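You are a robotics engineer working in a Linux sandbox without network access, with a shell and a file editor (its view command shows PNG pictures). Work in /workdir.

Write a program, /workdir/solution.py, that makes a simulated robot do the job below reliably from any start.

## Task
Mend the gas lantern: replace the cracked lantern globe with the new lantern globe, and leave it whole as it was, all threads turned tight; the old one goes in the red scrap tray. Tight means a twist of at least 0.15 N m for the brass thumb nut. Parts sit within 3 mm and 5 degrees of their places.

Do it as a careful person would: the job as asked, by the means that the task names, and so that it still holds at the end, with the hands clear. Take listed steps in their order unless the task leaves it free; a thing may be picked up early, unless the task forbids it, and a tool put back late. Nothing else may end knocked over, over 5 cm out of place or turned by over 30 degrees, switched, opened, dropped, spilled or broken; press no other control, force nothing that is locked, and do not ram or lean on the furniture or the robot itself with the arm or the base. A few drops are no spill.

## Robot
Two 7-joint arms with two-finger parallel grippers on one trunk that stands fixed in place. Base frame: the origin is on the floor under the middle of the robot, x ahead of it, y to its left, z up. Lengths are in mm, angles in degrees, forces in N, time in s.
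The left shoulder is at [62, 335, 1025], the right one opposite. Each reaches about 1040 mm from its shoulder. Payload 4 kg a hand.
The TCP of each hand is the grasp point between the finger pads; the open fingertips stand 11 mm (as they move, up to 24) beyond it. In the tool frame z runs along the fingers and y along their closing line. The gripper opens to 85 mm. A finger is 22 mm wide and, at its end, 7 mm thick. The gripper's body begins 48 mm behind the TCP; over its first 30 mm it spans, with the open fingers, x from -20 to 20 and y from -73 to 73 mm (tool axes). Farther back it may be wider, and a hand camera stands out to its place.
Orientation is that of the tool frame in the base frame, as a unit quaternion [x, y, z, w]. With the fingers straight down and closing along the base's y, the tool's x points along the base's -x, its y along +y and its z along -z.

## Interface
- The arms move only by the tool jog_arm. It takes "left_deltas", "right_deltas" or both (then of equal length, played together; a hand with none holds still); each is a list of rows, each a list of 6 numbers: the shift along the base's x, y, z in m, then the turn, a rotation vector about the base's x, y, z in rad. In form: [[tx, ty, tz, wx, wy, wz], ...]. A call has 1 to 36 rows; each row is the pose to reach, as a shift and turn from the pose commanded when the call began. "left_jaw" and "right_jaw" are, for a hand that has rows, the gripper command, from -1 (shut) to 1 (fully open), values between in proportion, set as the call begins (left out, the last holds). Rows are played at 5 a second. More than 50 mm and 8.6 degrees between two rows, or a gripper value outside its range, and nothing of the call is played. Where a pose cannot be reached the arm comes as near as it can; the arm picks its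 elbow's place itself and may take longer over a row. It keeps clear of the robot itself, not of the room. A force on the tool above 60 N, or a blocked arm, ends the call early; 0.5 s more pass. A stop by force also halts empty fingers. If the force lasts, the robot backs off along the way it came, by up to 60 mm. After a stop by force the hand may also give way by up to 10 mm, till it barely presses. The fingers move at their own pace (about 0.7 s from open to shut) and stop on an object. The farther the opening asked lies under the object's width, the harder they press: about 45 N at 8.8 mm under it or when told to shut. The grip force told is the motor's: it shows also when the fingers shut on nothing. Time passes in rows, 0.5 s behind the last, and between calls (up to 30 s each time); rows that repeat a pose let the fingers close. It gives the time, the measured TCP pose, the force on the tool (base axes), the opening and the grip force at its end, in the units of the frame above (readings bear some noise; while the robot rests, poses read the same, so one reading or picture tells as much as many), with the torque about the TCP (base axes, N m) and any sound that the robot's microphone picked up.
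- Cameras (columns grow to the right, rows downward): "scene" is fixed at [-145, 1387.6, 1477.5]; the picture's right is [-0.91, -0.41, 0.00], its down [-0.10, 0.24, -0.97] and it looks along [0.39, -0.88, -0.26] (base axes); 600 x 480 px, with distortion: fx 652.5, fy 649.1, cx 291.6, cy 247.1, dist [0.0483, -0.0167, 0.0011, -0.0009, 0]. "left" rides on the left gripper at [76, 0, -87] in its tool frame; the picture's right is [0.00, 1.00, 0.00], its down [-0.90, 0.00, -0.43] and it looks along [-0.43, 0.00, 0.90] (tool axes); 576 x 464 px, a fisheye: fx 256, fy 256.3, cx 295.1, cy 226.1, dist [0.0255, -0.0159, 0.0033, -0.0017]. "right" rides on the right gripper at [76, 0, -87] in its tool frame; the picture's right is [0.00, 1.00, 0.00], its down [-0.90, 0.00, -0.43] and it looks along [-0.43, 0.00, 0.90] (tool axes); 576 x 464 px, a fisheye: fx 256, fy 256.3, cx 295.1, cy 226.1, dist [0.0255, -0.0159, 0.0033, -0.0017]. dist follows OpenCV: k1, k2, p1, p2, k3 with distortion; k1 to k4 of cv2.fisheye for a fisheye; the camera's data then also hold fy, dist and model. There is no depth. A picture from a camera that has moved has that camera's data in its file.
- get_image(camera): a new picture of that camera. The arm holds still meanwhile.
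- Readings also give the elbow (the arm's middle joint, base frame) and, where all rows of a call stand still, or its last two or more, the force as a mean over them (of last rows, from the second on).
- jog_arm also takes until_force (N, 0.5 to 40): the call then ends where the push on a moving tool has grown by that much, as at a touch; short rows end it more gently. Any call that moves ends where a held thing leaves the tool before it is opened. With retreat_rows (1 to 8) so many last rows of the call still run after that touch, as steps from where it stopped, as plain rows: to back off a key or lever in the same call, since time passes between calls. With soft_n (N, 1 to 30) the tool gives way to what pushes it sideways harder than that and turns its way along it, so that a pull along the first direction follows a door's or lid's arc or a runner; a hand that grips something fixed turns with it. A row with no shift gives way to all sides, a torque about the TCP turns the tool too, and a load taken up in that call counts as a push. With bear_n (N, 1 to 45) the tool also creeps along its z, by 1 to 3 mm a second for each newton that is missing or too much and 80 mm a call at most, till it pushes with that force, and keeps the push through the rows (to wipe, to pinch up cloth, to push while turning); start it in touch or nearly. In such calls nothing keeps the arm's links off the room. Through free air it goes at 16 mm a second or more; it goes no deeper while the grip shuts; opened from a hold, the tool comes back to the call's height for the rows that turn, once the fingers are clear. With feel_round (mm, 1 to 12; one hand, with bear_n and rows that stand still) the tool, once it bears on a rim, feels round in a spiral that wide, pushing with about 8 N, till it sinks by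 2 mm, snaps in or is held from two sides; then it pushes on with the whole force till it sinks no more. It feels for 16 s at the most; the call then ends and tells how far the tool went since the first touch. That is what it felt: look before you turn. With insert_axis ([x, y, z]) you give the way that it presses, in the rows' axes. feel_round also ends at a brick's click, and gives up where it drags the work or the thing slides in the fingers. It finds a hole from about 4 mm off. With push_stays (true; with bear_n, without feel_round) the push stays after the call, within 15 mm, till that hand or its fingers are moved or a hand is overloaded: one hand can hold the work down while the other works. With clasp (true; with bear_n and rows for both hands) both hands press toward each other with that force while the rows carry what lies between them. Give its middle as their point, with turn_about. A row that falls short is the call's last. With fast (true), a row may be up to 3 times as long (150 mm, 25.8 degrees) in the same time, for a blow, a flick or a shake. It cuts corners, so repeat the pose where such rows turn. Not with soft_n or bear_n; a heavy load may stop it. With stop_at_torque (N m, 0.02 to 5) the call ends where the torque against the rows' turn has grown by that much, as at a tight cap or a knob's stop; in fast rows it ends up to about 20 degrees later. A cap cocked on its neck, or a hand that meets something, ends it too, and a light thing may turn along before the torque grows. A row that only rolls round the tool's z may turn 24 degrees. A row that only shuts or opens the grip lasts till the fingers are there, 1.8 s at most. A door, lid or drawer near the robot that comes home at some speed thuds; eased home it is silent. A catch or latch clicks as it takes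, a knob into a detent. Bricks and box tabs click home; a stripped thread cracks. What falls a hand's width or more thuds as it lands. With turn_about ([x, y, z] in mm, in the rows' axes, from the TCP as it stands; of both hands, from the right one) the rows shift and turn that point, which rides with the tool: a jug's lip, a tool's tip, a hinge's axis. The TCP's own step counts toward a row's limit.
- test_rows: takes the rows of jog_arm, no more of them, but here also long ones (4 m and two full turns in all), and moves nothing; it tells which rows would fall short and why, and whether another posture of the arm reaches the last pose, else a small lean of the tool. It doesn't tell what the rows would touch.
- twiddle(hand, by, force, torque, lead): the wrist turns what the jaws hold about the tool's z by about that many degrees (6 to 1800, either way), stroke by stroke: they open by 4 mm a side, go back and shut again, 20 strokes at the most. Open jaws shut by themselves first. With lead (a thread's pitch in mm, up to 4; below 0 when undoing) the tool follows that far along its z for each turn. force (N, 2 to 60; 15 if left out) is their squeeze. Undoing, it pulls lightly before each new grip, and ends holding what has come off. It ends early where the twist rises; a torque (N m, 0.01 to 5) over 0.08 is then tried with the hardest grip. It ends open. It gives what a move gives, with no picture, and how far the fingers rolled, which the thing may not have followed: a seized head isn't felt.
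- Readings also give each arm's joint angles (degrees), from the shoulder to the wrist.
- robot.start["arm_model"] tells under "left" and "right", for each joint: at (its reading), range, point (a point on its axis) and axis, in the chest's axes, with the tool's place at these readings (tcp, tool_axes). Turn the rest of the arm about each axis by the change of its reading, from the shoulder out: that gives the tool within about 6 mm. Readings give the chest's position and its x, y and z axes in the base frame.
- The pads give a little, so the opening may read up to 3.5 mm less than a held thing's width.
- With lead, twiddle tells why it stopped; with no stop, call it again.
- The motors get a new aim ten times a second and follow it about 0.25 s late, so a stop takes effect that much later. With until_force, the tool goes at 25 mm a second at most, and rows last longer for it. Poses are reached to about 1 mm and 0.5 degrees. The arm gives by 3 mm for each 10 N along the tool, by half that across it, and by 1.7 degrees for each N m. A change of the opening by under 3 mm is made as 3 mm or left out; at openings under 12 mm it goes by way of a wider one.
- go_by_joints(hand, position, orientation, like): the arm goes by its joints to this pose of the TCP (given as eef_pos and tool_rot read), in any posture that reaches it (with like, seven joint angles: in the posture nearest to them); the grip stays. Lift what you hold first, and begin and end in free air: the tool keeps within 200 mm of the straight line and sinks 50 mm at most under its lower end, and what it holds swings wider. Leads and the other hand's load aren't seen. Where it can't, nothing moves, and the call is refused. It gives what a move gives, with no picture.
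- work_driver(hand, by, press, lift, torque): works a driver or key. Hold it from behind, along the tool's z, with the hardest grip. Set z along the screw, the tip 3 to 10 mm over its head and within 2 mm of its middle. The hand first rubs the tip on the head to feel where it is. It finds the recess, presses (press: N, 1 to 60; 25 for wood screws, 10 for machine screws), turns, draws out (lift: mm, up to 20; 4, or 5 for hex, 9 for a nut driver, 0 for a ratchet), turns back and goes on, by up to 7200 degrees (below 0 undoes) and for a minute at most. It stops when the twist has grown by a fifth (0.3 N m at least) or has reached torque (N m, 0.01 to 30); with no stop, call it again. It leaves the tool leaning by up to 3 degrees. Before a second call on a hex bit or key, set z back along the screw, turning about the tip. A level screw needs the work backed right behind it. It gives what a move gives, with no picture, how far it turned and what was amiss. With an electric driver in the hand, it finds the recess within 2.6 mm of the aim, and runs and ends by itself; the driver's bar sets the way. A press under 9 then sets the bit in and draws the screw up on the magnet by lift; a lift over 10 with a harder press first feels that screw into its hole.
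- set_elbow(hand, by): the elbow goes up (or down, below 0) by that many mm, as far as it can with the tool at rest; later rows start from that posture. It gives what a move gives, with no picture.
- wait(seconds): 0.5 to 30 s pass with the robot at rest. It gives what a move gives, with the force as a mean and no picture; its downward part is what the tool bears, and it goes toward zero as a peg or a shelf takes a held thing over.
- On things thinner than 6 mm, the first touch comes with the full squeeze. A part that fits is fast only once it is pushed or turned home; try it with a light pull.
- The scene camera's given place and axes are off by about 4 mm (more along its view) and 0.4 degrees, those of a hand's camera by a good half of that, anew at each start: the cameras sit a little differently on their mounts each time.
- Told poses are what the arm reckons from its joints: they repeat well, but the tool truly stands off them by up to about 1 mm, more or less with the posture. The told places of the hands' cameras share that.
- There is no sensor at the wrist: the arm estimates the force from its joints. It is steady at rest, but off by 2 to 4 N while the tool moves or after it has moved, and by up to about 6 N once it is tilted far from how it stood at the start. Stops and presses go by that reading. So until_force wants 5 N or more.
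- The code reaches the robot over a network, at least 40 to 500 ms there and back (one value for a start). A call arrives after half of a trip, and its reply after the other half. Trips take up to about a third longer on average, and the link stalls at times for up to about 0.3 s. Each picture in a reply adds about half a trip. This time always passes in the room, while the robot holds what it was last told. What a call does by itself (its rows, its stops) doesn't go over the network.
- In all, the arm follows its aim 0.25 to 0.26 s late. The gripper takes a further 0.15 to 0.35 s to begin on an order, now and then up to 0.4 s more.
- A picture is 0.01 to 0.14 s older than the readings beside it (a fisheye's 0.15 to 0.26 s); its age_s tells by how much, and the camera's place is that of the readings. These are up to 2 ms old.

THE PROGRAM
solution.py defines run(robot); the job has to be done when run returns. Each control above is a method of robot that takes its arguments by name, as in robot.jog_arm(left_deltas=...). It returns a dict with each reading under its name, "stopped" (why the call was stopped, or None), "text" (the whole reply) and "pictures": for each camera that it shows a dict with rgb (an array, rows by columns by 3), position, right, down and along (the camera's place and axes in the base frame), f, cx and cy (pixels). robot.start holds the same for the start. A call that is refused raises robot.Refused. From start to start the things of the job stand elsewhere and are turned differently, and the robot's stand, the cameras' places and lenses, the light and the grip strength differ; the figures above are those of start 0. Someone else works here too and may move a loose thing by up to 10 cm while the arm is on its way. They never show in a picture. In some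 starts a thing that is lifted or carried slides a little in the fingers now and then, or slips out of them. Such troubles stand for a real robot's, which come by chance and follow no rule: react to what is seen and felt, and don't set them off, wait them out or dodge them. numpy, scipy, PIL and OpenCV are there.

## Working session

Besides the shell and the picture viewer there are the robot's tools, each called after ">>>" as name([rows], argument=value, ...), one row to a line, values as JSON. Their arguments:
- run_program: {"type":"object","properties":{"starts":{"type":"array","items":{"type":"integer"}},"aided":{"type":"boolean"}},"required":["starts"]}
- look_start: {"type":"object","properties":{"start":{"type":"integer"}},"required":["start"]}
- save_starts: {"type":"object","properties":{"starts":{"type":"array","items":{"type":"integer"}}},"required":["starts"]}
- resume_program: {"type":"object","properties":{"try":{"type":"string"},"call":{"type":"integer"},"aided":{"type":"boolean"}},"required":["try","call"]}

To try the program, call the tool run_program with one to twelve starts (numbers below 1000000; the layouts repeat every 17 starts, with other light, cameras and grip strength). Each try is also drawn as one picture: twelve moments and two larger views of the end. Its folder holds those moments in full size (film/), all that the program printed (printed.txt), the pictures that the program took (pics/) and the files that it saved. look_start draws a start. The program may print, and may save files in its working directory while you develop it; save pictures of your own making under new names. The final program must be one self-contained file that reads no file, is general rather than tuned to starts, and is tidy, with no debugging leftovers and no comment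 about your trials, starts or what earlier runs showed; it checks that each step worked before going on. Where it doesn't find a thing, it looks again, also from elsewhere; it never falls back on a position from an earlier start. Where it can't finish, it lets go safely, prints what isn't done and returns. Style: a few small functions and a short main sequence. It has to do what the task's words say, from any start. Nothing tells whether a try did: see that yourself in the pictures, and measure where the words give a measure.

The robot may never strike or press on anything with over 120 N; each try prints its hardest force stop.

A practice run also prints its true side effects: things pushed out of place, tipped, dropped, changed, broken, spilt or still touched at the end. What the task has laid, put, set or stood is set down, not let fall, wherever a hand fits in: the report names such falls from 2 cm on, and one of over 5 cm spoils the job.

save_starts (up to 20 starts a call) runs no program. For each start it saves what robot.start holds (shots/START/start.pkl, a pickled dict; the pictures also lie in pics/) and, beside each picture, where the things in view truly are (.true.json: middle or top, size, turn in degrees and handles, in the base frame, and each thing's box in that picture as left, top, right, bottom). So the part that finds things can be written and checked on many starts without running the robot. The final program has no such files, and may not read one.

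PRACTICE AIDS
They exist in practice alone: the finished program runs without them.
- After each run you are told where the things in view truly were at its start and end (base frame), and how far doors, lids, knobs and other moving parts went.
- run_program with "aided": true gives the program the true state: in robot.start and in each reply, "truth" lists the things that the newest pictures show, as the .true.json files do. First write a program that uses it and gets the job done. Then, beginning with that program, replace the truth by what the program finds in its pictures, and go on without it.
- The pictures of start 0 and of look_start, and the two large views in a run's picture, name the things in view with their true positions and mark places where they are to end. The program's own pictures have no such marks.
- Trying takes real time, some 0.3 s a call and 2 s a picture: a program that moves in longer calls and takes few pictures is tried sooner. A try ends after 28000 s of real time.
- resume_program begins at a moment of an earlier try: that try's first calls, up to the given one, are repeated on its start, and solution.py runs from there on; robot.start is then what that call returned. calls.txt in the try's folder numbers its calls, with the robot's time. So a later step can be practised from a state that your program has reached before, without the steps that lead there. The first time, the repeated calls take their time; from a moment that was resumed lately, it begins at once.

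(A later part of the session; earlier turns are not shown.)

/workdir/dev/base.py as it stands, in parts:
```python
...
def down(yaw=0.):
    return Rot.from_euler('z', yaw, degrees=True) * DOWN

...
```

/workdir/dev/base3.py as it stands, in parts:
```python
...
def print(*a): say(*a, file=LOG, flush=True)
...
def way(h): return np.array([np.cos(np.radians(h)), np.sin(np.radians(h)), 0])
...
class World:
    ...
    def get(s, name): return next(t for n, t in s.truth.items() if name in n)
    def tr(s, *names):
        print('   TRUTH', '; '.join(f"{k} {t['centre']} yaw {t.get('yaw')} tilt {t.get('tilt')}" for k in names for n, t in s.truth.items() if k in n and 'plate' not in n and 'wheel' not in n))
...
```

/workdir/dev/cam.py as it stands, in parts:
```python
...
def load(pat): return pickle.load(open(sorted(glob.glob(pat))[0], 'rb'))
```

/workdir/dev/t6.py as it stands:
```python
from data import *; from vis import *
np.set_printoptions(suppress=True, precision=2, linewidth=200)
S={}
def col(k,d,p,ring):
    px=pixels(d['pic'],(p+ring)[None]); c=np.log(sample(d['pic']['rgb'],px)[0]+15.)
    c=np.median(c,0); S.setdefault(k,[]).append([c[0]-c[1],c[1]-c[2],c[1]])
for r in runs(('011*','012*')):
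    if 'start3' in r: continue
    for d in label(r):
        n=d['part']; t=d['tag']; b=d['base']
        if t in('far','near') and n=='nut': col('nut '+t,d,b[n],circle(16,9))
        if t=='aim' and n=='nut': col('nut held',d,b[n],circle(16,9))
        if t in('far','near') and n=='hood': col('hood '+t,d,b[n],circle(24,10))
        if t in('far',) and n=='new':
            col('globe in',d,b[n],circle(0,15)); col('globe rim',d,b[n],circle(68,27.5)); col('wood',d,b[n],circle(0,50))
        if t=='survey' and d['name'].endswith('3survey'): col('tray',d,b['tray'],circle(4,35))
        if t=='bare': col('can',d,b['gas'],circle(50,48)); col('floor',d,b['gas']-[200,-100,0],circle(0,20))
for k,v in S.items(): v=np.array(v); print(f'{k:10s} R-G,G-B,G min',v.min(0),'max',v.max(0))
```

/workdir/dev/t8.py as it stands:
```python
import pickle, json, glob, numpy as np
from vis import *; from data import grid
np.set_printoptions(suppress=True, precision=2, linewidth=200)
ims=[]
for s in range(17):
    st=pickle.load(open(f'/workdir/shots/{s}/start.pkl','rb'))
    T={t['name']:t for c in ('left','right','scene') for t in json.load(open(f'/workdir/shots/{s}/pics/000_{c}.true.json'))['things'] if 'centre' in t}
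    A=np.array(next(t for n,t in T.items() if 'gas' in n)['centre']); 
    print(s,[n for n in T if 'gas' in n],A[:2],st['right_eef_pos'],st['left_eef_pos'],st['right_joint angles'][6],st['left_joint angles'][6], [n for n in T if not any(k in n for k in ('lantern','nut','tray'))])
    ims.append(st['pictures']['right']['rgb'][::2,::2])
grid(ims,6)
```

View /workdir/tmp/a.png

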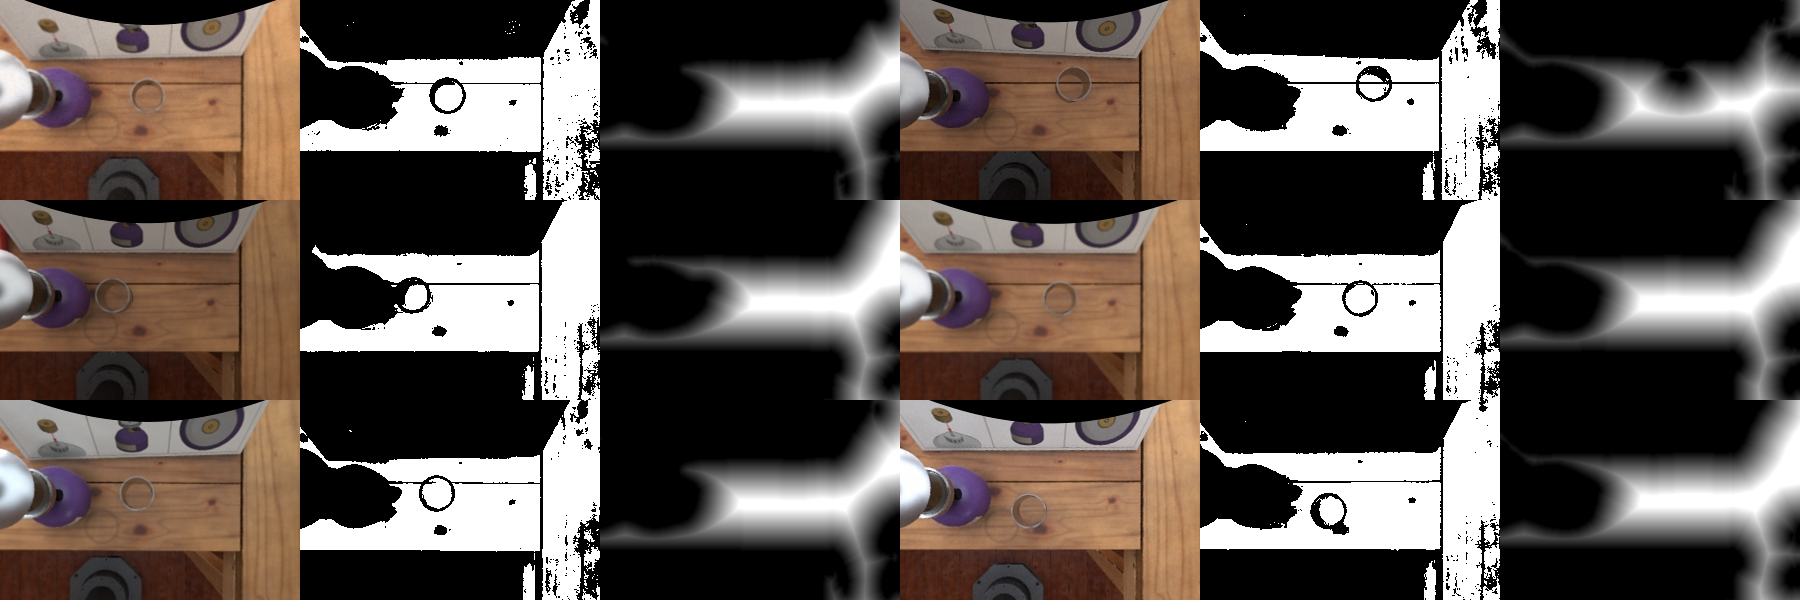

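```bash
cd /workdir/dev; sed -i "s/if 'gas' in n)\['centre'\]/if 'gas' in n or 'hood' in n)['centre']/" t8.py; python t8.py | tail -9
```

```text
8 [] [ 605. -100.] [309.1, -215.6, 1237.4] [355.3, 123.3, 1207.1] 147.5 144.0 []
9 ['purple gas lantern'] [ 555. -100.] [329.4, -181.3, 1207.2] [367.9, 77.0, 1207.4] 151.4 140.6 []
10 ['purple gas lantern'] [555. -50.] [348.9, -141.6, 1207.2] [344.0, 152.2, 1206.9] 146.6 147.9 []
11 ['purple gas lantern'] [505. -50.] [347.4, -144.5, 1207.4] [364.3, 95.5, 1207.2] 147.0 141.5 []
12 ['purple gas lantern'] [505. -50.] [329.2, -181.8, 1206.9] [360.7, 107.6, 1207.3] 151.5 142.3 []
13 ['purple gas lantern'] [505. -50.] [333.6, -172.2, 1207.0] [359.6, 110.7, 1206.9] 150.5 143.7 []
14 ['purple gas lantern'] [505.   0.] [357.6, -117.1, 1233.2] [346.7, 146.3, 1207.4] 143.8 146.8 []
15 ['purple gas lantern'] [555.   0.] [338.9, -163.3, 1238.3] [348.4, 142.6, 1230.8] 149.0 146.7 []
16 ['purple gas lantern'] [505. -50.] [344.6, -151.0, 1207.2] [364.6, 91.6, 1207.2] 147.8 142.3 []
```

View /workdir/tmp/a.png

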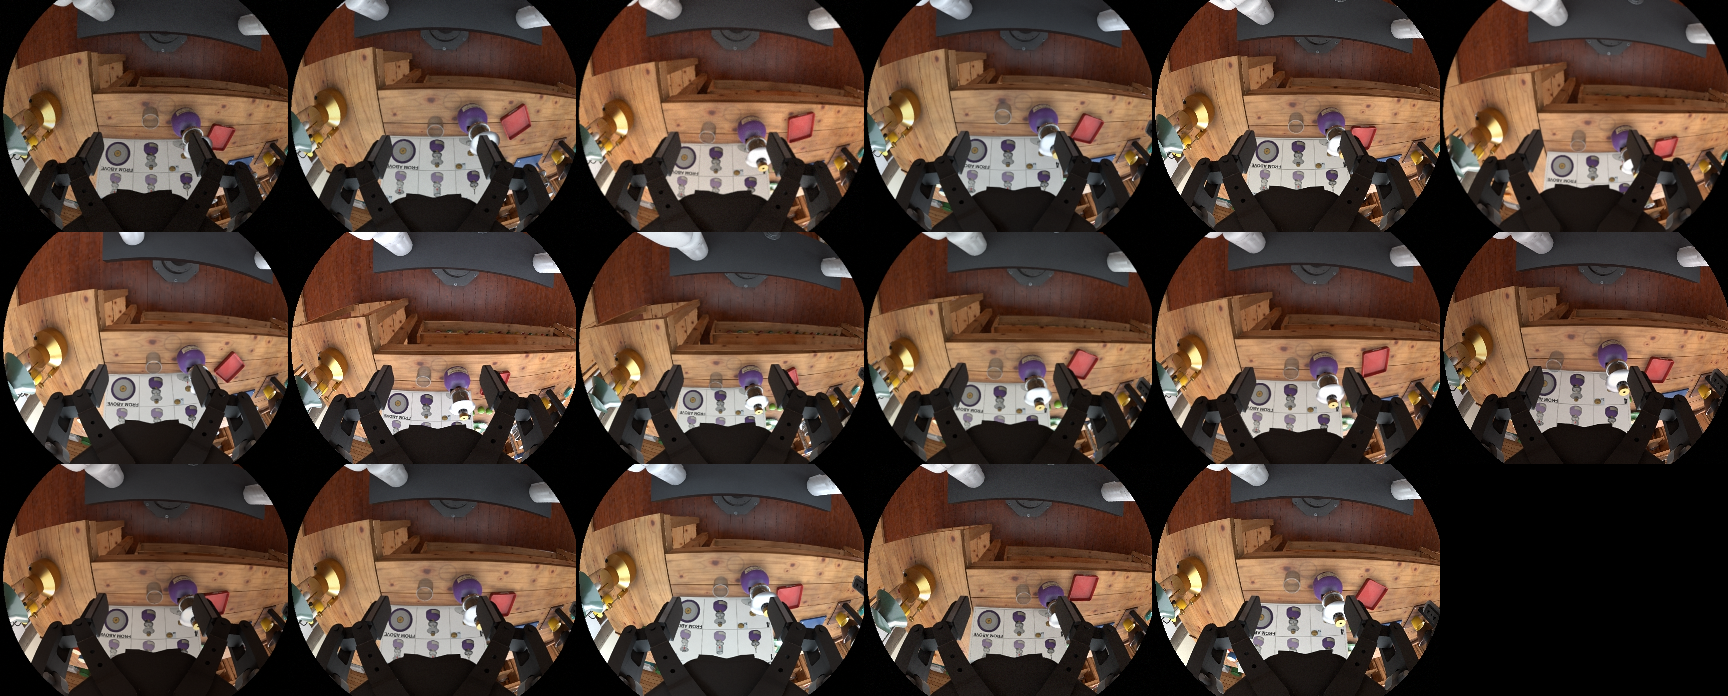

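```bash
cd /workdir/dev; python t6.py; grep -E "^(hold|away)" ../runs/012_start7/log.txt | cut -c1-220 | head -8; grep -E "^(down|touch|pull)" ../runs/012_start7/log.txt | cut -c1-170; grep -h "TEXT" ../runs/013_start12/log.txt | head -3 | cut -c1-400; grep -h "left the tool" ../runs/01*/log.txt | head -3 | cut -c1-300
python - <<'EOF'
import json,numpy as np
for s in range(17):
    T={t['name']:t for c in ('left','right','scene') for t in json.load(open(f'/workdir/shots/{s}/pics/000_{c}.true.json'))['things'] if 'centre' in t}
    t=np.array(T['red scrap tray']['centre']); print(s,t[:2],round(np.hypot(t[0]-62,t[1]+335)),end='; ')
EOF
```

```text
hood far   R-G,G-B,G min [-0.07 -0.05  5.27] max [0.01 0.   5.59]
hood near  R-G,G-B,G min [-0.03 -0.06  4.44] max [0.09 0.02 5.  ]
can        R-G,G-B,G min [ 0.17 -0.51  4.16] max [ 0.32 -0.38  4.55]
floor      R-G,G-B,G min [0.27 0.07 3.81] max [0.58 0.37 4.29]
globe in   R-G,G-B,G min [0.24 0.19 4.56] max [0.3  0.26 4.88]
globe rim  R-G,G-B,G min [0.15 0.08 4.56] max [0.22 0.21 4.96]
wood       R-G,G-B,G min [0.23 0.23 4.58] max [0.31 0.3  4.93]
nut far    R-G,G-B,G min [0.11 0.42 5.1 ] max [0.18 0.49 5.48]
nut near   R-G,G-B,G min [0.19 0.35 4.3 ] max [0.34 0.53 4.7 ]
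nut held   R-G,G-B,G min [0.25 0.47 4.08] max [0.31 0.56 4.37]
tray       R-G,G-B,G min [ 0.63 -0.01  4.41] max [0.68 0.03 4.66]
away   15.2 l [ 330.3  379.1 1199.7] [ 0.3 -0.9 -0.3] h 124.9 l -20.1 F [0.4 0.6 2.3] M [-0.05, 0.13, -0.18] w 85.2 j [  -2  -10   24   90  -16   96 -101] 
hold   38.1 l [ 500.2   49.8 1117. ] [-0.   0.1 -0.3] h 124.7 l -49.8 F [1.7 0.2 2.3] M [0.06, 0.5, -0.37] w 85.2 j [  14    4   -2  110  -54   37 -104] 
hold   41.6 l [603.7 -98.7 977.5] [ 0.3 -0.9  0.3] h 125.0 l -66.0 F [2.7 1.2 1.9] M [-0.05, 0.58, -0.52] w 85.2 j [  30   37    4  109 -135   39  -28] 
hold   43.9 l [603.7 -98.2 977.6] [0.  0.5 0.1] h 125.0 l -66.0 F [2.  2.4 1.8] M [-0.18, 0.66, -0.7] w 69.6 j [  30   37    4  109 -135   39  -28] 
away   180.6 l [ 330.   380.1 1200.5] [0.  0.1 0.5] h 125.0 l -19.9 F [ 0.5 -0.1  1.1] M [-0.04, 0.14, -0.2] w 85.2 j [   6  -11   30   90  -14   95 -103] 
touch  34.1 r [ 605.4 -100.2 1099.1] [ 0.  -0.8  9.1] h 23.4 l -0.1 F [-0.2  0.6  0.3] M [-0.07, -0.17, -0.07] w 0.0 j [ 30  44  25  33 -17 106   7] STOP
pull   135.8 r [ 604.8  -99.8 1090.1] [ 0.4 -0.1 -3.6] h 173.6 l -0.2 F [ 0.3  0.6 -8.4] M [-0.03, -0.18, -0.07] w 27.6 j [ 15  44 -28  35  20 103 143] 
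pull   151.6 r [ 604.7  -99.8 1091.1] [ 0.3 -0.1 -3.6] h 173.5 l -0.3 F [ 0.7 -0.5 -8.7] M [0.09, -0.02, 0.01] w 26.0 j [ 14  45 -30  35  21 103 142] 
pull   167.3 r [ 604.3  -99.9 1095.4] [ 0.   0.3 -0.4] h 173.2 l -0.4 F [ 0.1  0.1 -0.4] M [0.16, -0.01, -0.13] w 27.6 j [ 14  45 -30  34  22 104 142] 
down   198.4 r [ 539.1 -325.   886.6] [-0.1 -0.3  7.6] h 1.1 l 0.1 F [-0.5  0.9  0.4] M [-0.13, -0.23, -0.07] w 26.0 j [ 14  33  22  94 -14  55  14] STOP
down   224.0 r [ 617.2 -391.4  897.4] [-0.6  0.   7.9] h -5.8 l 0.2 F [ 0.2 -0.2  0.7] M [0.07, 0.09, -0.11] w 27.6 j [  5  42  20  75 -15  66  11] STOP
down   249.6 r [652.1  92.1 912.1] [0.9 0.1 8.1] h 35.9 l 34.9 F [0.7 1.9 1.9] M [-0.24, 0.08, -0.31] w 56.8 j [38 42  4 80 -7 23  6] STOP
down   281.5 r [ 603.5  -99.7 1020.6] [ 0.8 -0.4  8.6] h 23.3 l 30.1 F [0.4 2.1 1.1] M [-0.21, 0.0, -0.33] w 56.4 j [29 21  8 94 -7 36  6] STOP
down   281.5 r [ 603.5  -99.7 1020.6]  h 23.3 l 30.1 F [0.4 2.1 1.1] M [-0.21, 0.0, -0.33] w 56.4 j [29 21  8 94 -7 36  6] STOP
down   312.1 r [ 602.5  -99.5 1077.3] [-0.2  0.2 13.8] h 23.4 l 0.1 F [0.2 0.4 0.6] M [0.04, -0.11, -0.02] w 27.6 j [27 41 11 41 -7 98  4] STOP
down   312.1 r [ 602.5  -99.5 1077.3]  h 23.4 l 0.1 F [0.2 0.4 0.6] M [0.04, -0.11, -0.02] w 27.6 j [27 41 11 41 -7 98  4] STOP
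down   337.2 r [ 602.5  -99.2 1091.1] [0.1 0.5 8.1] h 23.3 l 0.1 F [ 0.   0.6 -0.5] M [-0.14, -0.3, -0.04] w 25.6 j [ 26  42  10  37  -7 102   3] STOP
down   337.2 r [ 602.5  -99.2 1091.1]  h 23.3 l 0.1 F [ 0.   0.6 -0.5] M [-0.14, -0.3, -0.04] w 25.6 j [ 26  42  10  37  -7 102   3] STOP
   TEXT fingers rolled: 414.0 | strokes: 4 | stopped: the twist at the wrist rose to the torque asked for
   TEXT fingers rolled: 1.0 | strokes: 2 | stopped: the twist at the wrist rose to the torque asked for
   TEXT fingers rolled: 1.0 | strokes: 2 | stopped: the twist at the wrist rose to the torque asked for
   TEXT stopped in row 6 (right hand): the held thing left the tool; the commanded pose is now the measured one
0 [596. 181.] 743; 1 [532. 266.] 763; 2 [557. 232.] 753; 3 [566. 223.] 752; Traceback (most recent call last):
  File "<stdin>", line 4, in <module>
KeyError: 'red scrap tray'
```

```bash
cd /workdir/dev; cat > prog.py <<'EOF'
"""Mend the gas lantern: swap its cracked globe for the new one.

The right hand does the work and finds things with its camera; the left hand
steadies the lantern while the nut is turned.  Lengths are in mm, angles in
degrees.  The place of a thing is the middle of its underside.
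"""
from dataclasses import dataclass, replace

import cv2
import numpy as np
from scipy.spatial.transform import Rotation


class Mishap(Exception):
    """A step did not go as it should and has to be tried again."""


@dataclass(frozen=True)
class Part:
    name: str
    outline: tuple      # its rims as seen from above: (height, radius)
    seat: float         # its height over the bench when it lies on the lantern
    grip: float         # the TCP's height over its underside when it is held
    width: float        # the opening when it is held
    lean: float = 0     # the hand leans to stay off the lantern's rod
    tint: complex = None

    @property
    def radius(self):
        return max(radius for _, radius in self.outline)


NUT = Part('nut', ((16, 3.25), (16, 13.5)), 204, 27, 27, tint=.22 + .46j)
HOOD = Part('hood', ((24, 3.25), (24, 15), (0, 44.4)), 174, 37, 29, tint=0j)
NEW_GLOBE = Part('new globe', ((68, 29), (68, 26), (0, 26)), 112, 48, 57.5, lean=30)
OLD_GLOBE = replace(NEW_GLOBE, name='cracked globe', lean=35)

ROD = 209               # the lantern's heights over the bench
TIGHT_NUT = 198
WAIST = 116
ROD_TIP = ((ROD, 1.7), (ROD, 3.3))
LANTERN_TOPS = (ROD_TIP + ((118, 35.2), (112, 30)), ROD_TIP + ((174, 44.4), (198, 15)))
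TRAY_SIDE, TRAY_FLOOR = 130, 4
PURPLE, RED = .25 - .45j, .66 + 0j
NOMINAL_BENCH = 860     # the true height is measured by touch
SHUT_TIPS = 24.3        # shut fingertips stand this far beyond the TCP
CAMERA = np.array([76., 0, -87])
SURE = .62              # an outline that scores this much is really there
TRIES = 6
DETOURS = ((0, 0, 0), (-20, -110, 0), (-20, 110, 0), (-50, 0, 0), (0, -230, 0), (0, 230, 0))


# ---------------------------------------------------------------- geometry

def up(height):
    return np.array([0., 0., height])


def apart(a, b):
    """Level distance."""
    return np.linalg.norm((a - b)[..., :2], axis=-1)


def bearing(vector):
    return np.degrees(np.arctan2(vector[1], vector[0]))


def attitude(heading, lean):
    """Fingers down and the camera toward heading, then the fingers tipped that way by lean."""
    return Rotation.from_euler('xyz', [180, -lean, heading], degrees=True)


def circle(height, radius, count=32):
    angles = np.linspace(0, 2 * np.pi, count + 1)
    return np.c_[radius * np.cos(angles), radius * np.sin(angles), np.full(count + 1, height)]


def lattice(span, step):
    """Points that fill a box of these half sizes, as an array over x, y and z."""
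    axes = [np.arange(-(half // step), half // step + 1) * step for half in span]
    return np.stack(np.meshgrid(*axes, indexing='ij'), -1)


# ------------------------------------------------------------------ vision

def pixels(picture, points):
    """Where points show in a fisheye picture, as column + 1j * row."""
    axes = np.array([picture['right'], picture['down'], picture['along']])
    x, y, z = np.moveaxis((points - picture['position']) @ axes.T, -1, 0)
    off_axis = np.hypot(x, y) + 1e-9
    angle = np.arctan2(off_axis, z)
    scale = angle * np.polyval([*picture['dist'][::-1], 1], angle ** 2) / off_axis
    return picture['cx'] + picture['f'] * scale * x + 1j * (picture['cy'] + picture['fy'] * scale * y)


def sample(image, at):
    return cv2.remap(image, at.real.astype(np.float32), at.imag.astype(np.float32), cv2.INTER_LINEAR)


def tints(picture, points):
    """Colours at a grid of points, whatever the brightness: log R/G + 1j * log G/B."""
    red, green, blue = cv2.split(np.log(sample(picture['rgb'], pixels(picture, points)) + 15.))
    return red - green + 1j * (green - blue)


def edges(picture):
    """Strength and doubled direction of the edges, evened out for local contrast."""
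    red, green, blue = cv2.split(np.log(picture['rgb'].astype(np.float32) + 15))
    layers = np.dstack([(red + 2 * green + blue) / 4, blue - red, 2 * (green - red)])
    layers = cv2.GaussianBlur(layers, (0, 0), .7)
    slope = (cv2.Scharr(layers, -1, 1, 0) + 1j * cv2.Scharr(layers, -1, 0, 1)) / 32
    contrast = cv2.GaussianBlur((abs(slope) ** 2).sum(2), (0, 0), 2.5) + .012 ** 2
    field = (slope ** 2).sum(2) / contrast
    field /= np.sqrt(abs(field) + 1e-9)
    return np.dstack([field.real, field.imag]).astype(np.float32)


def rim_scores(picture, field, rim, places):
    """How well the picture's edges run along a rim put at each of the places."""
    at = pixels(picture, places[:, None] + circle(*rim, 32 if rim[1] > 5 else 16))
    tangent = np.exp(2j * np.angle(np.gradient(at, axis=1)))
    edge = sample(field, at)
    return -(edge[..., 0] * tangent.real + edge[..., 1] * tangent.imag).mean(1)


def fit(picture, outline, guess, span, taken=()):
    """The place within span of guess where an outline fits best, and its score.

    The discs in taken, as (place, radius), are left out.
    """
    field = edges(picture)
    step = np.linalg.norm(guess + up(outline[0][0]) - picture['position']) / picture['f']
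    for _ in range(3):
        places = guess + lattice(span, step).reshape(-1, 3)
        rims = np.hstack([[rim_scores(picture, field, rim, chunk) for rim in outline]
                          for chunk in np.array_split(places, len(places) // 20000 + 1)])
        scores = (rims.mean(0) + rims.min(0)) / 2
        for place, radius in taken:
            scores[apart(places, place) < radius] = 0
        guess = places[scores.argmax()]
        span, step = np.sign(span) * step * 1.5, step / 3
    return guess, scores.max()


def sight(picture, part, guess, span, taken=()):
    """The part's place near guess, or None if it is not to be seen there."""
    place, score = fit(picture, part.outline, guess, span, taken)
    top = tints(picture, place + circle(part.outline[0][0], 9)[None])
    right_colour = part.tint is None or np.median(abs(top - part.tint)) < .25
    return place if score > SURE and right_colour else None


def patch(picture, tint, guess):
    """Middle and sides of the largest patch of a colour on the level of guess."""
    plan = guess + lattice((260, 360, 0), 2)[:, :, 0]
    mask = cv2.medianBlur((abs(tints(picture, plan) - tint) < .17).astype(np.uint8), 5)
    borders = cv2.findContours(mask, cv2.RETR_EXTERNAL, cv2.CHAIN_APPROX_SIMPLE)[0]
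    if not borders:
        return guess, np.zeros(2)
    (column, row), sides, _ = cv2.minAreaRect(max(borders, key=cv2.contourArea))
    return plan[0, 0] + [2 * row, 2 * column, 0], 2 * np.array(sides)


def bare_bench(picture, middle):
    """A grid of points round middle, and how much bare wood surrounds each."""
    plan = middle + lattice((120, 190, 0), 2)[:, :, 0]
    tint = tints(picture, plan)
    shade = np.log(sample(picture['rgb'], pixels(picture, plan))[..., 1] + 15.)
    wood = np.median(tint.real) + 1j * np.median(tint.imag)
    bare = (abs(tint - wood) < .1) & (abs(shade - np.median(shade)) < .3)
    bare = np.pad(cv2.medianBlur(bare.astype(np.uint8), 21), 1)
    return plan, 2 * cv2.distanceTransform(bare, cv2.DIST_L2, 5)[1:-1, 1:-1]


def roomy_heading(picture, place, lean, easiest):
    """The heading that keeps the hand's bulk best off the lantern and the leaflet."""
    blocks = (((20, 80, 0), up(-55)), ((30, 30, 0), CAMERA), ((40, 40, 0), up(-150)))
    bulk = np.vstack([middle + lattice(span, 10).reshape(-1, 3) for span, middle in blocks])

    def cost(turn):
        below = place + attitude(easiest + turn, lean).apply(bulk) * [1, 1, 0]
        tint = tints(picture, below[None])
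        return np.mean((tint.real < .12) | (tint.imag < -.15)) + abs(turn) / 2000

    swing = 60 if lean else 150
    return easiest + min(range(-swing, swing + 1, 15), key=cost)


# -------------------------------------------------------------------- arms

class Arm:
    def __init__(self, robot, name):
        self.robot, self.name = robot, name
        self.side = 1 if name == 'left' else -1
        self.shoulder = np.array([62., 335 * self.side, 1025])
        self.load = None
        self.read(robot.start)

    def read(self, reply):
        """Take in the readings.  The heading is counted on through whole turns of the wrist."""
        self.position = np.array(reply[f'{self.name}_eef_pos'], float)
        self.rotation = Rotation.from_quat(reply[f'{self.name}_tool_rot'])
        self.width = reply[f'{self.name}_width']
        across, along = self.rotation.apply([[0, 1, 0], [0, 0, 1]])
        rough = self.outward(self.position) - self.side * reply[f'{self.name}_joint angles'][6]
        self.heading = rough + (bearing(across) + 90 - rough + 180) % 360 - 180
        self.lean = np.degrees(np.arctan2(np.cross(along, across)[2] * -1, -along[2]))

    def outward(self, place):
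        """The heading with the wrist in the middle of its range."""
        return bearing(place - self.shoulder)

    def move(self, shift=np.zeros(3), heading=None, lean=None, jaw=None, step=35, turn=7.5, **stops):
        """Shift and turn the tool in rows of step and turn; tell whether the move was stopped."""
        now = np.array([self.heading, self.lean])
        change = np.array([now[0] if heading is None else heading, now[1] if lean is None else lean]) - now
        origin = attitude(*now) if lean is None else self.rotation
        count = min(36, 1 + int(max(np.linalg.norm(shift) / step, np.linalg.norm(change) / turn)))
        rows, last = [], np.zeros(3)
        for share in np.arange(1, count + 1) / count:
            short = (attitude(*(now + share * change)) * origin.inv()).as_rotvec()
            long = short * (1 - 2 * np.pi / max(np.linalg.norm(short), 1e-9))
            last = min(short, long, key=lambda way: np.linalg.norm(way - last))
            rows.append([*(share * shift / 1000), *last])
        orders = {f'{self.name}_deltas': rows, **stops}
        if jaw is not None:
            orders[f'{self.name}_jaw'] = min(1, jaw / 42.5 - 1)
            self.load = None
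        reply = self.robot.jog_arm(**orders)
        self.read(reply)
        if self.load and (self.width < self.load.width - 8 or 'left the tool' in reply['text']):
            lost, self.load = self.load, None
            raise Mishap(f'the {lost.name} slipped out')
        if reply['stopped'] and not stops:
            raise Mishap(f'the {self.name} arm was stopped')
        return bool(reply['stopped'])

    def go(self, position, heading=None, lean=None, **options):
        return self.move(position - self.position, heading, lean, **options)

    def feel(self, position):
        """Creep toward a position; tell whether something was touched on the way."""
        return self.go(position, step=3, until_force=6)

    def grasp(self, part):
        self.move(jaw=0)
        if abs(self.width - part.width) > 5:
            raise Mishap(f'the fingers missed the {part.name}')
        self.load = part


# ----------------------------------------------------------------- the job

class Mender:
    STANDBY = np.array([330., 380, 1200])
    HOLD_HEADING = 125
    HOLD_WAY = ((200, 60, -50), (60, 0, -66), (60, 0, -66), (3, 0, -66))    # gap, rise, lean

    def __init__(self, robot):
        self.robot = robot
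        self.left, self.right = Arm(robot, 'left'), Arm(robot, 'right')
        self.picture = robot.start['pictures']['right']
        self.camera_error = np.zeros(3)
        self.lantern = np.array([self.right.position[0] + 200, 0, NOMINAL_BENCH])
        self.tray = None
        self.places = {}                # where each part was last known to be
        self.in_hand = np.zeros(3)      # the held part's place in the tool frame
        self.steadied = False

    def attempt(self, step, *arguments):
        """Do a step, starting over with an empty hand when it goes wrong."""
        for _ in range(TRIES):
            try:
                self.let_go()
                step(*arguments)
                return True
            except (Mishap, self.robot.Refused) as mishap:
                print(f'Mishap: {mishap}.')
        return False

    # Looking

    def overhead(self, place):
        """The TCP's position over a place at which the hand and its load clear the lantern."""
        hang = -self.right.rotation.apply(self.in_hand)[2] if self.right.load else 0
        return np.array([*place[:2], self.lantern[2] + ROD + max(hang, 37) + 22])

    def rise(self):
        if self.right.position[2] < self.overhead(self.right.position)[2] - 3:
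            self.right.go(self.overhead(self.right.position))

    def snap(self):
        picture = self.robot.get_image(camera='right')['pictures']['right']
        position = picture['position'] + self.right.rotation.apply(self.camera_error)
        self.picture = {**picture, 'position': position}
        return self.picture

    def look(self, place):
        """A picture from straight above a place."""
        arm = self.right
        lean = arm.load.lean if arm.load else 30 * (apart(place, arm.shoulder) > 640)
        camera = attitude(arm.outward(place), lean).apply(CAMERA)
        self.rise()
        arm.go(self.overhead(place - camera), arm.outward(place), lean)
        return self.snap()

    def views(self, place):
        """Pictures of a place, first from above it and then from elsewhere."""
        return (self.look(place + detour) for detour in DETOURS)

    def on_lantern(self, place):
        return place[2] > self.lantern[2] + WAIST / 2

    def find_lantern(self):
        for picture in self.views(self.lantern):
            for reach in (12, 120):
                fits = [fit(picture, top, self.lantern, (reach, reach, 0)) for top in LANTERN_TOPS]
                place, score = max(fits, key=lambda found: found[1])
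                if score > SURE:
                    if apart(place, picture['position']) > 12:
                        picture = self.look(place)
                    self.lantern = fit(picture, ROD_TIP, place, (3, 3, 0))[0]
                    return self.lantern
        raise Mishap('the lantern was not found')

    def find_tray(self):
        """Look at the tray from a little short of it, so that a held globe does not hide it."""
        outward = self.tray - self.right.shoulder
        for picture in self.views(self.tray - 150 * outward / np.linalg.norm(outward)):
            middle, sides = patch(picture, RED, self.tray + up(20))
            if np.all(abs(sides - TRAY_SIDE) < 25):
                self.tray = middle - up(20)
                return self.tray
        raise Mishap('the tray was not found')

    def sight_on_bench(self, part):
        """The part's place on the stretch of bench that the last picture shows, or None."""
        below = np.array([*self.picture['position'][:2], self.lantern[2]])
        taken = [(place, other.radius) for other, place in self.places.items()
                 if other != part and not self.on_lantern(place)]
        return sight(self.picture, part, below, (130, 150, 0), taken + [(self.lantern, 60)])

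    def find(self, part):
        """Look for a part, on the lantern and on the bench, till it is seen from straight above."""
        if self.on_lantern(self.places[part]):
            self.places[part][:2] = self.find_lantern()[:2]
            place = sight(self.picture, part, self.places[part], (6, 6, 6))
            if place is not None:
                return place
        for _ in self.views(self.places[part]):
            place = self.sight_on_bench(part)
            if place is not None and apart(place, self.picture['position']) > 40:
                place = sight(self.look(place), part, place, (15, 15, 0))
            if place is not None:
                self.places[part] = place
                return place
        raise Mishap(f'the {part.name} was not found')
EOF
```

```text
(no output)
```

```bash
cd /workdir/dev; python - <<'EOF'
s=open('prog.py').read()
s=s.replace('''        across, along = self.rotation.apply([[0, 1, 0], [0, 0, 1]])
''','''        ahead, across, along = self.rotation.as_matrix().T
''').replace("np.degrees(np.arctan2(np.cross(along, across)[2] * -1, -along[2]))","np.degrees(np.arctan2(ahead[2], -along[2]))")
s=s.replace('''            raise Mishap(f'the fingers missed the {part.name}')
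        self.load = part
''','''            raise Mishap(f'the fingers missed the {part.name}')
''')
a=s.index('def patch('); b=s.index('def bare_bench')
s=s[:a]+'''def patch(picture, tint, size, guess):
    """The patch of a colour, on the level of guess, that is nearest in size: its middle and its misfit."""
    plan = guess + lattice((260, 360, 0), 2)[:, :, 0]
    mask = cv2.medianBlur((abs(tints(picture, plan) - tint) < .17).astype(np.uint8), 5)
    found = [(guess, size)]
    for border in cv2.findContours(mask, cv2.RETR_EXTERNAL, cv2.CHAIN_APPROX_SIMPLE)[0]:
        (column, row), sides, _ = cv2.minAreaRect(border)
        found.append((plan[0, 0] + [2 * row, 2 * column, 0], abs(2 * np.array(sides) - size).max()))
    return min(found, key=lambda candidate: candidate[1])


'''+s[b:]
a=s.index('# ----------------------------------------------------------------- the job')
s=s[:a]+'''# ----------------------------------------------------------------- the job

class Mender:
    def __init__(self, robot):
        self.robot = robot
        self.left, self.right = Arm(robot, 'left'), Arm(robot, 'right')
        self.picture = robot.start['pictures']['right']
        self.camera_error = np.zeros(3)
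        self.in_hand = np.zeros(3)      # the held part's place in the tool frame
        self.places = {}                # where each part was last known to be
        ahead = np.array([self.right.position[0] + 200, 0, NOMINAL_BENCH])
        self.lantern = patch(self.picture, PURPLE, CANISTER, ahead + up(50))[0] - up(50)
        self.tray = patch(robot.start['pictures']['left'], RED, TRAY_SIDE, self.lantern)[0]

    def attempt(self, step, *arguments):
        """Do a step, starting over with an empty hand when it goes wrong."""
        for _ in range(TRIES):
            try:
                self.let_go()
                step(*arguments)
                return True
            except (Mishap, self.robot.Refused) as mishap:
                print(f'Mishap: {mishap}.')
        return False

    # Looking

    def overhead(self, place):
        """The TCP's position over a place at which the hand and its load clear the lantern."""
        hang = -self.right.rotation.apply(self.in_hand)[2] if self.right.load else 0
        return np.array([*place[:2], self.lantern[2] + ROD + max(hang, 37) + 22])

    def rise(self):
        if self.right.position[2] < self.overhead(self.right.position)[2] - 3:
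            self.right.go(self.overhead(self.right.position))

    def snap(self):
        picture = self.robot.get_image(camera='right')['pictures']['right']
        position = picture['position'] + self.right.rotation.apply(self.camera_error)
        self.picture = {**picture, 'position': position}
        return self.picture

    def look(self, place):
        """A picture from straight above a place."""
        arm = self.right
        lean = arm.load.lean if arm.load else 30 * (apart(place, arm.shoulder) > 640)
        camera = attitude(arm.outward(place), lean).apply(CAMERA)
        self.rise()
        arm.go(self.overhead(place - camera), arm.outward(place), lean)
        return self.snap()

    def views(self, place):
        """Pictures of a place, first from above it and then from elsewhere."""
        return (self.look(place + detour) for detour in DETOURS)

    def on_lantern(self, place):
        return place[2] > self.lantern[2] + WAIST / 2

    def others_on_bench(self, part):
        return {other: place for other, place in self.places.items()
                if other != part and not self.on_lantern(place)}

    def find_lantern(self):
        for picture in self.views(self.lantern):
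            for reach in (12, 120):
                fits = [fit(picture, top, self.lantern, (reach, reach, 0)) for top in LANTERN_TOPS]
                place, score = max(fits, key=lambda found: found[1])
                if score > SURE:
                    if apart(place, picture['position']) > 12:
                        picture = self.look(place)
                    self.lantern = fit(picture, ROD_TIP, place, (3, 3, 0))[0]
                    return self.lantern
        raise Mishap('the lantern was not found')

    def find_tray(self):
        """Look at the tray from a little short of it, so that a held globe does not hide it."""
        outward = self.tray - self.right.shoulder
        for picture in self.views(self.tray - 150 * outward / np.linalg.norm(outward)):
            rim = np.array([*self.tray[:2], self.lantern[2] + TRAY_RIM])
            middle, misfit = patch(picture, RED, TRAY_SIDE, rim)
            if misfit < 25:
                self.tray = middle - up(TRAY_RIM - TRAY_FLOOR)
                return self.tray
        raise Mishap('the tray was not found')

    def sight_on_bench(self, part):
        """The part's place on the stretch of bench that the last picture shows, or None."""
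        below = np.array([*self.picture['position'][:2], self.lantern[2]])
        taken = [(place, other.radius) for other, place in self.others_on_bench(part).items()]
        return sight(self.picture, part, below, (130, 150, 0), taken + [(self.lantern, CANISTER / 2)])

    def seek_on_bench(self, part):
        for _ in self.views(self.places[part]):
            place = self.sight_on_bench(part)
            if place is not None and apart(place, self.picture['position']) > 40:
                place = sight(self.look(place), part, place, (15, 15, 0))
            if place is not None:
                return place

    def seek_on_lantern(self, part):
        seat = self.find_lantern() + up(part.seat)
        return sight(self.picture, part, seat, (6, 6, 7))

    def find(self, part):
        """Look for a part, first where it was last known to be."""
        searches = (self.seek_on_lantern, self.seek_on_bench)
        for seek in searches if self.on_lantern(self.places[part]) else reversed(searches):
            place = seek(part)
            if place is not None:
                self.places[part] = place
                return place
        raise Mishap(f'the {part.name} was not found')

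    def felt_bench(self):
        """The bench's height, as a touch on the top of the tight nut gives it."""
        arm, reach = self.right, TIGHT_NUT + NUT.height + SHUT_TIPS
        arm.go(self.overhead(self.find_lantern()), jaw=0)
        if not arm.feel(self.lantern + up(reach - 15)):
            raise Mishap('the nut was not felt')
        height = arm.position[2] - reach
        self.rise()
        return height

    def calibrate(self):
        """Work out how the camera sits on the hand from views of the nut from all sides."""
        arm, nut = self.right, self.lantern + up(TIGHT_NUT)
        terms, seen = [], []
        for turn, back in ((70, 1), (0, 1), (-70, 1), (-150, 0), (-50, 0), (50, 0), (150, 0)):
            heading = arm.outward(nut) + turn
            camera = attitude(heading, 0).apply(CAMERA) * [1, 1, 0]
            arm.go(nut + up(50) - back * camera, heading, 0, jaw=NUT.jaw)
            place = sight(self.snap(), NUT, nut, (10, 10, 0))
            if place is None:
                raise Mishap('the nut was lost from sight')
            ray = place + up(NUT.height) - self.picture['position']
            along_ray = np.c_[np.eye(2), -ray[:2] / ray[2]]
            terms.append(np.c_[np.eye(2), -along_ray @ arm.rotation.as_matrix()])
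            seen.append(place[:2])
        solution, misfit = np.linalg.lstsq(np.vstack(terms), np.hstack(seen), rcond=None)[:2]
        if misfit[0] > 10:
            raise Mishap('the views of the nut disagree')
        self.camera_error += solution[2:]

    def survey(self):
        """Learn where everything is before anything is taken apart."""
        self.left.go(STANDBY, 0, 0)
        self.stand_off()
        self.lantern[2] = self.felt_bench()
        self.calibrate()
        self.places = {part: self.lantern + up(part.seat) for part in (NUT, HOOD, OLD_GLOBE)}
        self.places[NEW_GLOBE] = self.lantern + BESIDE
        self.find(NEW_GLOBE)
        self.find_tray()

    # The left hand

    def steady(self):
        """Take hold of the lantern by the gallery under its globe."""
        self.stand_off()
        forward = attitude(HOLD_HEADING, HOLD_LEAN).apply([0, 0, 1])
        for gap, height, lean in ((200, 60, -50), (60, 0, HOLD_LEAN), (60, 0, HOLD_LEAN), (3, 0, HOLD_LEAN)):
            position = self.find_lantern() + up(WAIST + height) - gap * forward
            self.left.go(position, HOLD_HEADING, lean, step=max(15, gap / 5))
        self.left.move(jaw=0)
        if abs(self.left.width - WAIST_WIDTH) > 5:
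            raise Mishap('the left hand missed the lantern')

    def stand_off(self):
        """Take the left hand off the lantern and out of the way."""
        arm = self.left
        arm.move(jaw=85)
        if apart(arm.position, self.lantern) < 100:
            back = arm.rotation.apply([0, 0, -1])
            arm.move(60 * back, step=20)
            arm.move(140 * back + up(60), HOLD_HEADING, -50)
        arm.go(STANDBY, HOLD_HEADING, -20)

    # Taking and putting

    def tcp_for(self, place):
        """The TCP's position that has the held part at a place."""
        return place - self.right.rotation.apply(self.in_hand)

    def gauge(self, part, span):
        """See how the part sits in the fingers; tell whether it sits upright."""
        arm = self.right
        place = sight(self.snap(), part, arm.position + arm.rotation.apply(self.in_hand), span)
        if place is not None:
            self.in_hand = arm.rotation.inv().apply(place - arm.position)
        return place is not None

    def reach_for(self, part):
        """Find a part and shut the fingers on it."""
        arm, place = self.right, self.find(part)
        heading = arm.outward(place)
        if not self.on_lantern(place):
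            heading = roomy_heading(self.picture, place, part.lean, heading)
        arm.go(self.overhead(place), heading, part.lean, jaw=part.jaw)
        arm.go(place + up(part.grip + 40))
        closer = sight(self.snap(), part, place, (12, 12, 0))
        if closer is None:
            raise Mishap(f'the {part.name} is no longer where it was')
        if not self.on_lantern(place):
            place = closer
        arm.go(place + up(part.grip + 40))
        arm.feel(place + up(part.grip))
        if arm.position[2] > place[2] + part.grip + 4:
            raise Mishap(f'the way to the {part.name} is blocked')
        arm.grasp(part)
        self.in_hand = arm.rotation.inv().apply(place - arm.position)

    def carry(self, part, put):
        """Take a part from wherever it is and have it put away by put."""
        arm = self.right
        self.reach_for(part)
        self.gauge(part, (6, 6, 0))
        if part == NUT and self.on_lantern(self.places[part]):
            self.unscrew()
        arm.load, gripped_at = part, arm.position
        if arm.feel(gripped_at + up(30)):
            arm.go(gripped_at)
            arm.load = None
            raise Mishap(f'the {part.name} is stuck')
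        arm.go(self.overhead(arm.position), step=10)
        put(part)

    def lower(self, place, height):
        """Let the held part down on a place from a height; tell how far off the place it came to rest."""
        arm = self.right
        self.places[arm.load] = place
        arm.go(self.tcp_for(place + up(height)))
        touched = arm.feel(self.tcp_for(place - up(10)))
        return abs(arm.position[2] - self.tcp_for(place)[2]) if touched else np.inf

    def set_down(self, part, place):
        arm = self.right
        arm.go(self.overhead(place), roomy_heading(self.picture, place, part.lean, arm.outward(place)), part.lean)
        self.gauge(part, part.play)
        if self.lower(place, 75) > 12:
            raise Mishap(f'the {part.name} found no room to stand')
        arm.move(jaw=part.jaw)
        self.rise()

    def park(self, part):
        """Set the held part down on bare bench beside the lantern."""
        middle = self.lantern + BESIDE
        plan, room = bare_bench(self.look(middle), middle)
        room = np.minimum(room, apart(plan, self.lantern) - 110)
        for other, place in self.others_on_bench(part).items():
            seen = self.sight_on_bench(other) if apart(place, middle) < 200 else None
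            self.places[other] = place if seen is None else seen
            room = np.minimum(room, apart(plan, self.places[other]) - other.radius)
        merit = np.minimum(room, 70) - apart(plan, self.lantern) / 20
        self.set_down(part, plan.reshape(-1, 3)[merit.argmax()])

    def scrap(self, part):
        self.set_down(part, self.find_tray())
        if apart(self.find(part), self.find_tray()) > TRAY_SIDE / 2:
            raise Mishap(f'the {part.name} is not in the tray')

    def seat(self, part):
        """Put the held part on the lantern, feeling round a little if it does not go down."""
        arm, height = self.right, ROD + 12 - part.seat
        place = self.find_lantern() + up(part.seat)
        arm.go(self.overhead(place), arm.outward(place), part.lean)
        for nudge in np.vstack([np.zeros((2, 3)), circle(0, 1.4, 6)[1:]]):
            arm.go(self.tcp_for(place + up(height)))
            if not self.gauge(part, part.play):
                raise Mishap(f'the {part.name} sits askew in the fingers')
            if self.lower(place + nudge, height) < 3:
                break
        else:
            raise Mishap(f'the {part.name} does not go down on its seat')
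        arm.move(jaw=part.jaw)
        if apart(self.find(part), self.lantern) > 3:
            raise Mishap(f'the {part.name} is off its seat')

    def let_go(self):
        """Empty the right hand, setting down what it still holds, and lift it clear."""
        arm = self.right
        if arm.load:
            self.park(arm.load)
        elif arm.width > 5 and arm.position[2] < self.overhead(arm.position)[2] - 3:
            arm.move(jaw=arm.width + 20)
        self.rise()

    # The nut

    def regrip_nut(self, turn):
        """Grip the nut anew, with the wrist this far from the middle of its range."""
        arm = self.right
        arm.move(jaw=NUT.width + 11)
        arm.move(heading=arm.outward(arm.position) + turn, turn=23)
        arm.grasp(NUT)

    def unscrew(self):
        """Turn the nut till a light pull finds it free."""
        arm = self.right
        for _ in range(14):
            self.regrip_nut(-STROKE / 2)
            arm.move(up(PITCH * STROKE / 360), arm.heading + STROKE, turn=12)
            height = arm.position[2]
            arm.move(up(4), step=2)
            if arm.position[2] > height + 2.5:
                return
            arm.move(up(-4))
        raise Mishap('the nut does not come off')

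    def screw_on(self, nut):
        """Put the nut on the rod, run it down and tighten it."""
        arm = self.right
        self.seat(nut)
        self.reach_for(nut)
        for _ in range(6):
            self.regrip_nut(STROKE / 2)
            arm.move(up(-3))
            if arm.move(up(-PITCH * STROKE / 360), arm.heading - STROKE, turn=23, stop_at_torque=.4):
                break
            arm.move(up(3))
        for _ in range(6):
            reply = self.robot.twiddle(hand='right', by=720, force=15, torque=TIGHT, lead=PITCH)
            arm.read(reply)
            if 'torque asked for' in reply['text'] and abs(reply['fingers rolled']) < 10:
                break
        else:
            raise Mishap('the nut does not get tight')
        self.let_go()
        if abs(self.felt_bench() - self.lantern[2]) > 2:
            raise Mishap('the nut is not as far down as it was')

    def withdraw(self):
        self.stand_off()
        self.right.go(STANDBY * [1, -1, 1], 0, 0)


def run(robot):
    mender = Mender(robot)
    steps = (
        ('find the things', mender.survey),
        ('hold the lantern', mender.steady),
        ('take off the nut', mender.carry, NUT, mender.park),
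        ('let go of the lantern', mender.stand_off),
        ('take off the hood', mender.carry, HOOD, mender.park),
        ('put the cracked globe in the tray', mender.carry, OLD_GLOBE, mender.scrap),
        ('fit the new globe', mender.carry, NEW_GLOBE, mender.seat),
        ('put the hood back', mender.carry, HOOD, mender.seat),
        ('hold the lantern again', mender.steady),
        ('screw the nut tight', mender.carry, NUT, mender.screw_on),
    )
    for number, (_, *step) in enumerate(steps):
        if not mender.attempt(*step):
            print('Not done:', '; '.join(name for name, *_ in steps[number:]))
            break
    if not mender.attempt(mender.withdraw):
        print('Not done: take the hands clear')
'''
s=s.replace('''        return max(radius for _, radius in self.outline)
''','''        return max(radius for _, radius in self.outline)

    @property
    def height(self):
        return self.outline[0][0]

    @property
    def jaw(self):
        return self.width + 20
''').replace('''    tint: complex = None
''','''    tint: complex = None
    play: tuple = (5, 5, 12)    # how far it is sought after it may have slid in the fingers
''').replace("tint=.22 + .46j)","tint=.22 + .46j, play=(0, 0, 12))").replace("circle(part.outline[0][0], 9)","circle(part.height, 9)")
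a=s.index('ROD = 209'); b=s.index('\n\n# ---------------------------------------------------------------- geometry')
s=s[:a]+'''ROD, TIGHT_NUT, WAIST = 209, 198, 116       # heights over the bench
CANISTER, WAIST_WIDTH = 108, 70             # diameters
ROD_TIP = ((ROD, 1.7), (ROD, 3.3))
LANTERN_TOPS = (ROD_TIP + ((118, 35.2), (112, 30)), ROD_TIP + ((174, 44.4), (198, 15)))
PITCH, STROKE, TIGHT = 1, 300, .25          # mm a turn, degrees a stroke, N m
TRAY_SIDE, TRAY_RIM, TRAY_FLOOR = 130, 22, 4
PURPLE, RED = .25 - .45j, .66 + 0j
NOMINAL_BENCH = 860                         # its true height is measured by touch

SHUT_TIPS = 24.3                            # shut fingertips stand this far beyond the TCP
CAMERA = np.array([76., 0, -87])            # in the tool frame
STANDBY = np.array([330., 380, 1200])
HOLD_HEADING, HOLD_LEAN = 125, -66
BESIDE = np.array([-10., -220, 0])          # from the lantern to the right hand's part of the bench
DETOURS = ((0, 0, 0), (-20, -110, 0), (-20, 110, 0), (-50, 0, 0), (0, -230, 0), (0, 230, 0))
SURE = .62                                  # an outline that scores this much is really there
TRIES = 6
'''+s[b:]
open('prog.py','w').write(s)
EOF
cat > t9.py <<'EOF'
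import pickle, json, numpy as np, prog as P
from data import grid
np.set_printoptions(suppress=True, precision=0, linewidth=200)
for s in range(17):
    st=pickle.load(open(f'/workdir/shots/{s}/start.pkl','rb'))
    T={t['name']:t for c in ('left','right','scene') for t in json.load(open(f'/workdir/shots/{s}/pics/000_{c}.true.json'))['things'] if 'centre' in t}
    A=np.array(next(t for n,t in T.items() if 'gas' in n or 'hood' in n)['centre'])
    class R: start=st
    m=P.Mender(R); tr=T.get('red scrap tray')
    print(s,(m.lantern-A)[:2], (m.tray-tr['centre'])[:2] if tr else ('abs',m.tray-A), round(P.apart(m.tray,m.right.shoulder)), round(m.left.heading), round(m.right.heading), round(m.right.lean,1))
EOF
python t9.py; wc -l prog.py
```

```text
0 [-16. -12.] [7. 1.] 748 -180 180 -0.0
1 [-15. -11.] [8. 5.] 772 -180 180 0.1
2 [-15.  -5.] [4. 0.] 755 -180 180 0.0
3 [-19. -10.] [5. 1.] 756 -180 180 0.0
4 [-18. -10.] ('abs', array([ 104.,  163., -186.])) 707 -180 180 0.1
5 [-12. -31.] [ 7. -3.] 781 -180 180 0.1
6 [-13. -11.] [ 4. -3.] 719 -180 180 -0.2
7 [-10.  -2.] ('abs', array([  51.,  189., -186.])) 730 -180 180 -0.1
8 [-20.  -2.] ('abs', array([  59.,  195., -186.])) 740 -180 180 0.0
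9 [-16.  -6.] [ 6. -4.] 677 -180 180 0.0
10 [-10.  -5.] [-1.  3.] 720 -180 180 0.0
11 [-12.  -9.] [7. 5.] 753 -180 180 0.0
12 [-17.  -6.] [4. 3.] 705 -180 180 -0.0
13 [-18. -12.] [ 7. -1.] 712 -180 180 0.1
14 [-16.  -7.] [12.  2.] 759 -180 180 0.1
15 [-20. -14.] [2. 2.] 687 -180 180 0.0
16 [-18.  -5.] [ 7. -1.] 704 -180 180 -0.0
618 prog.py
```

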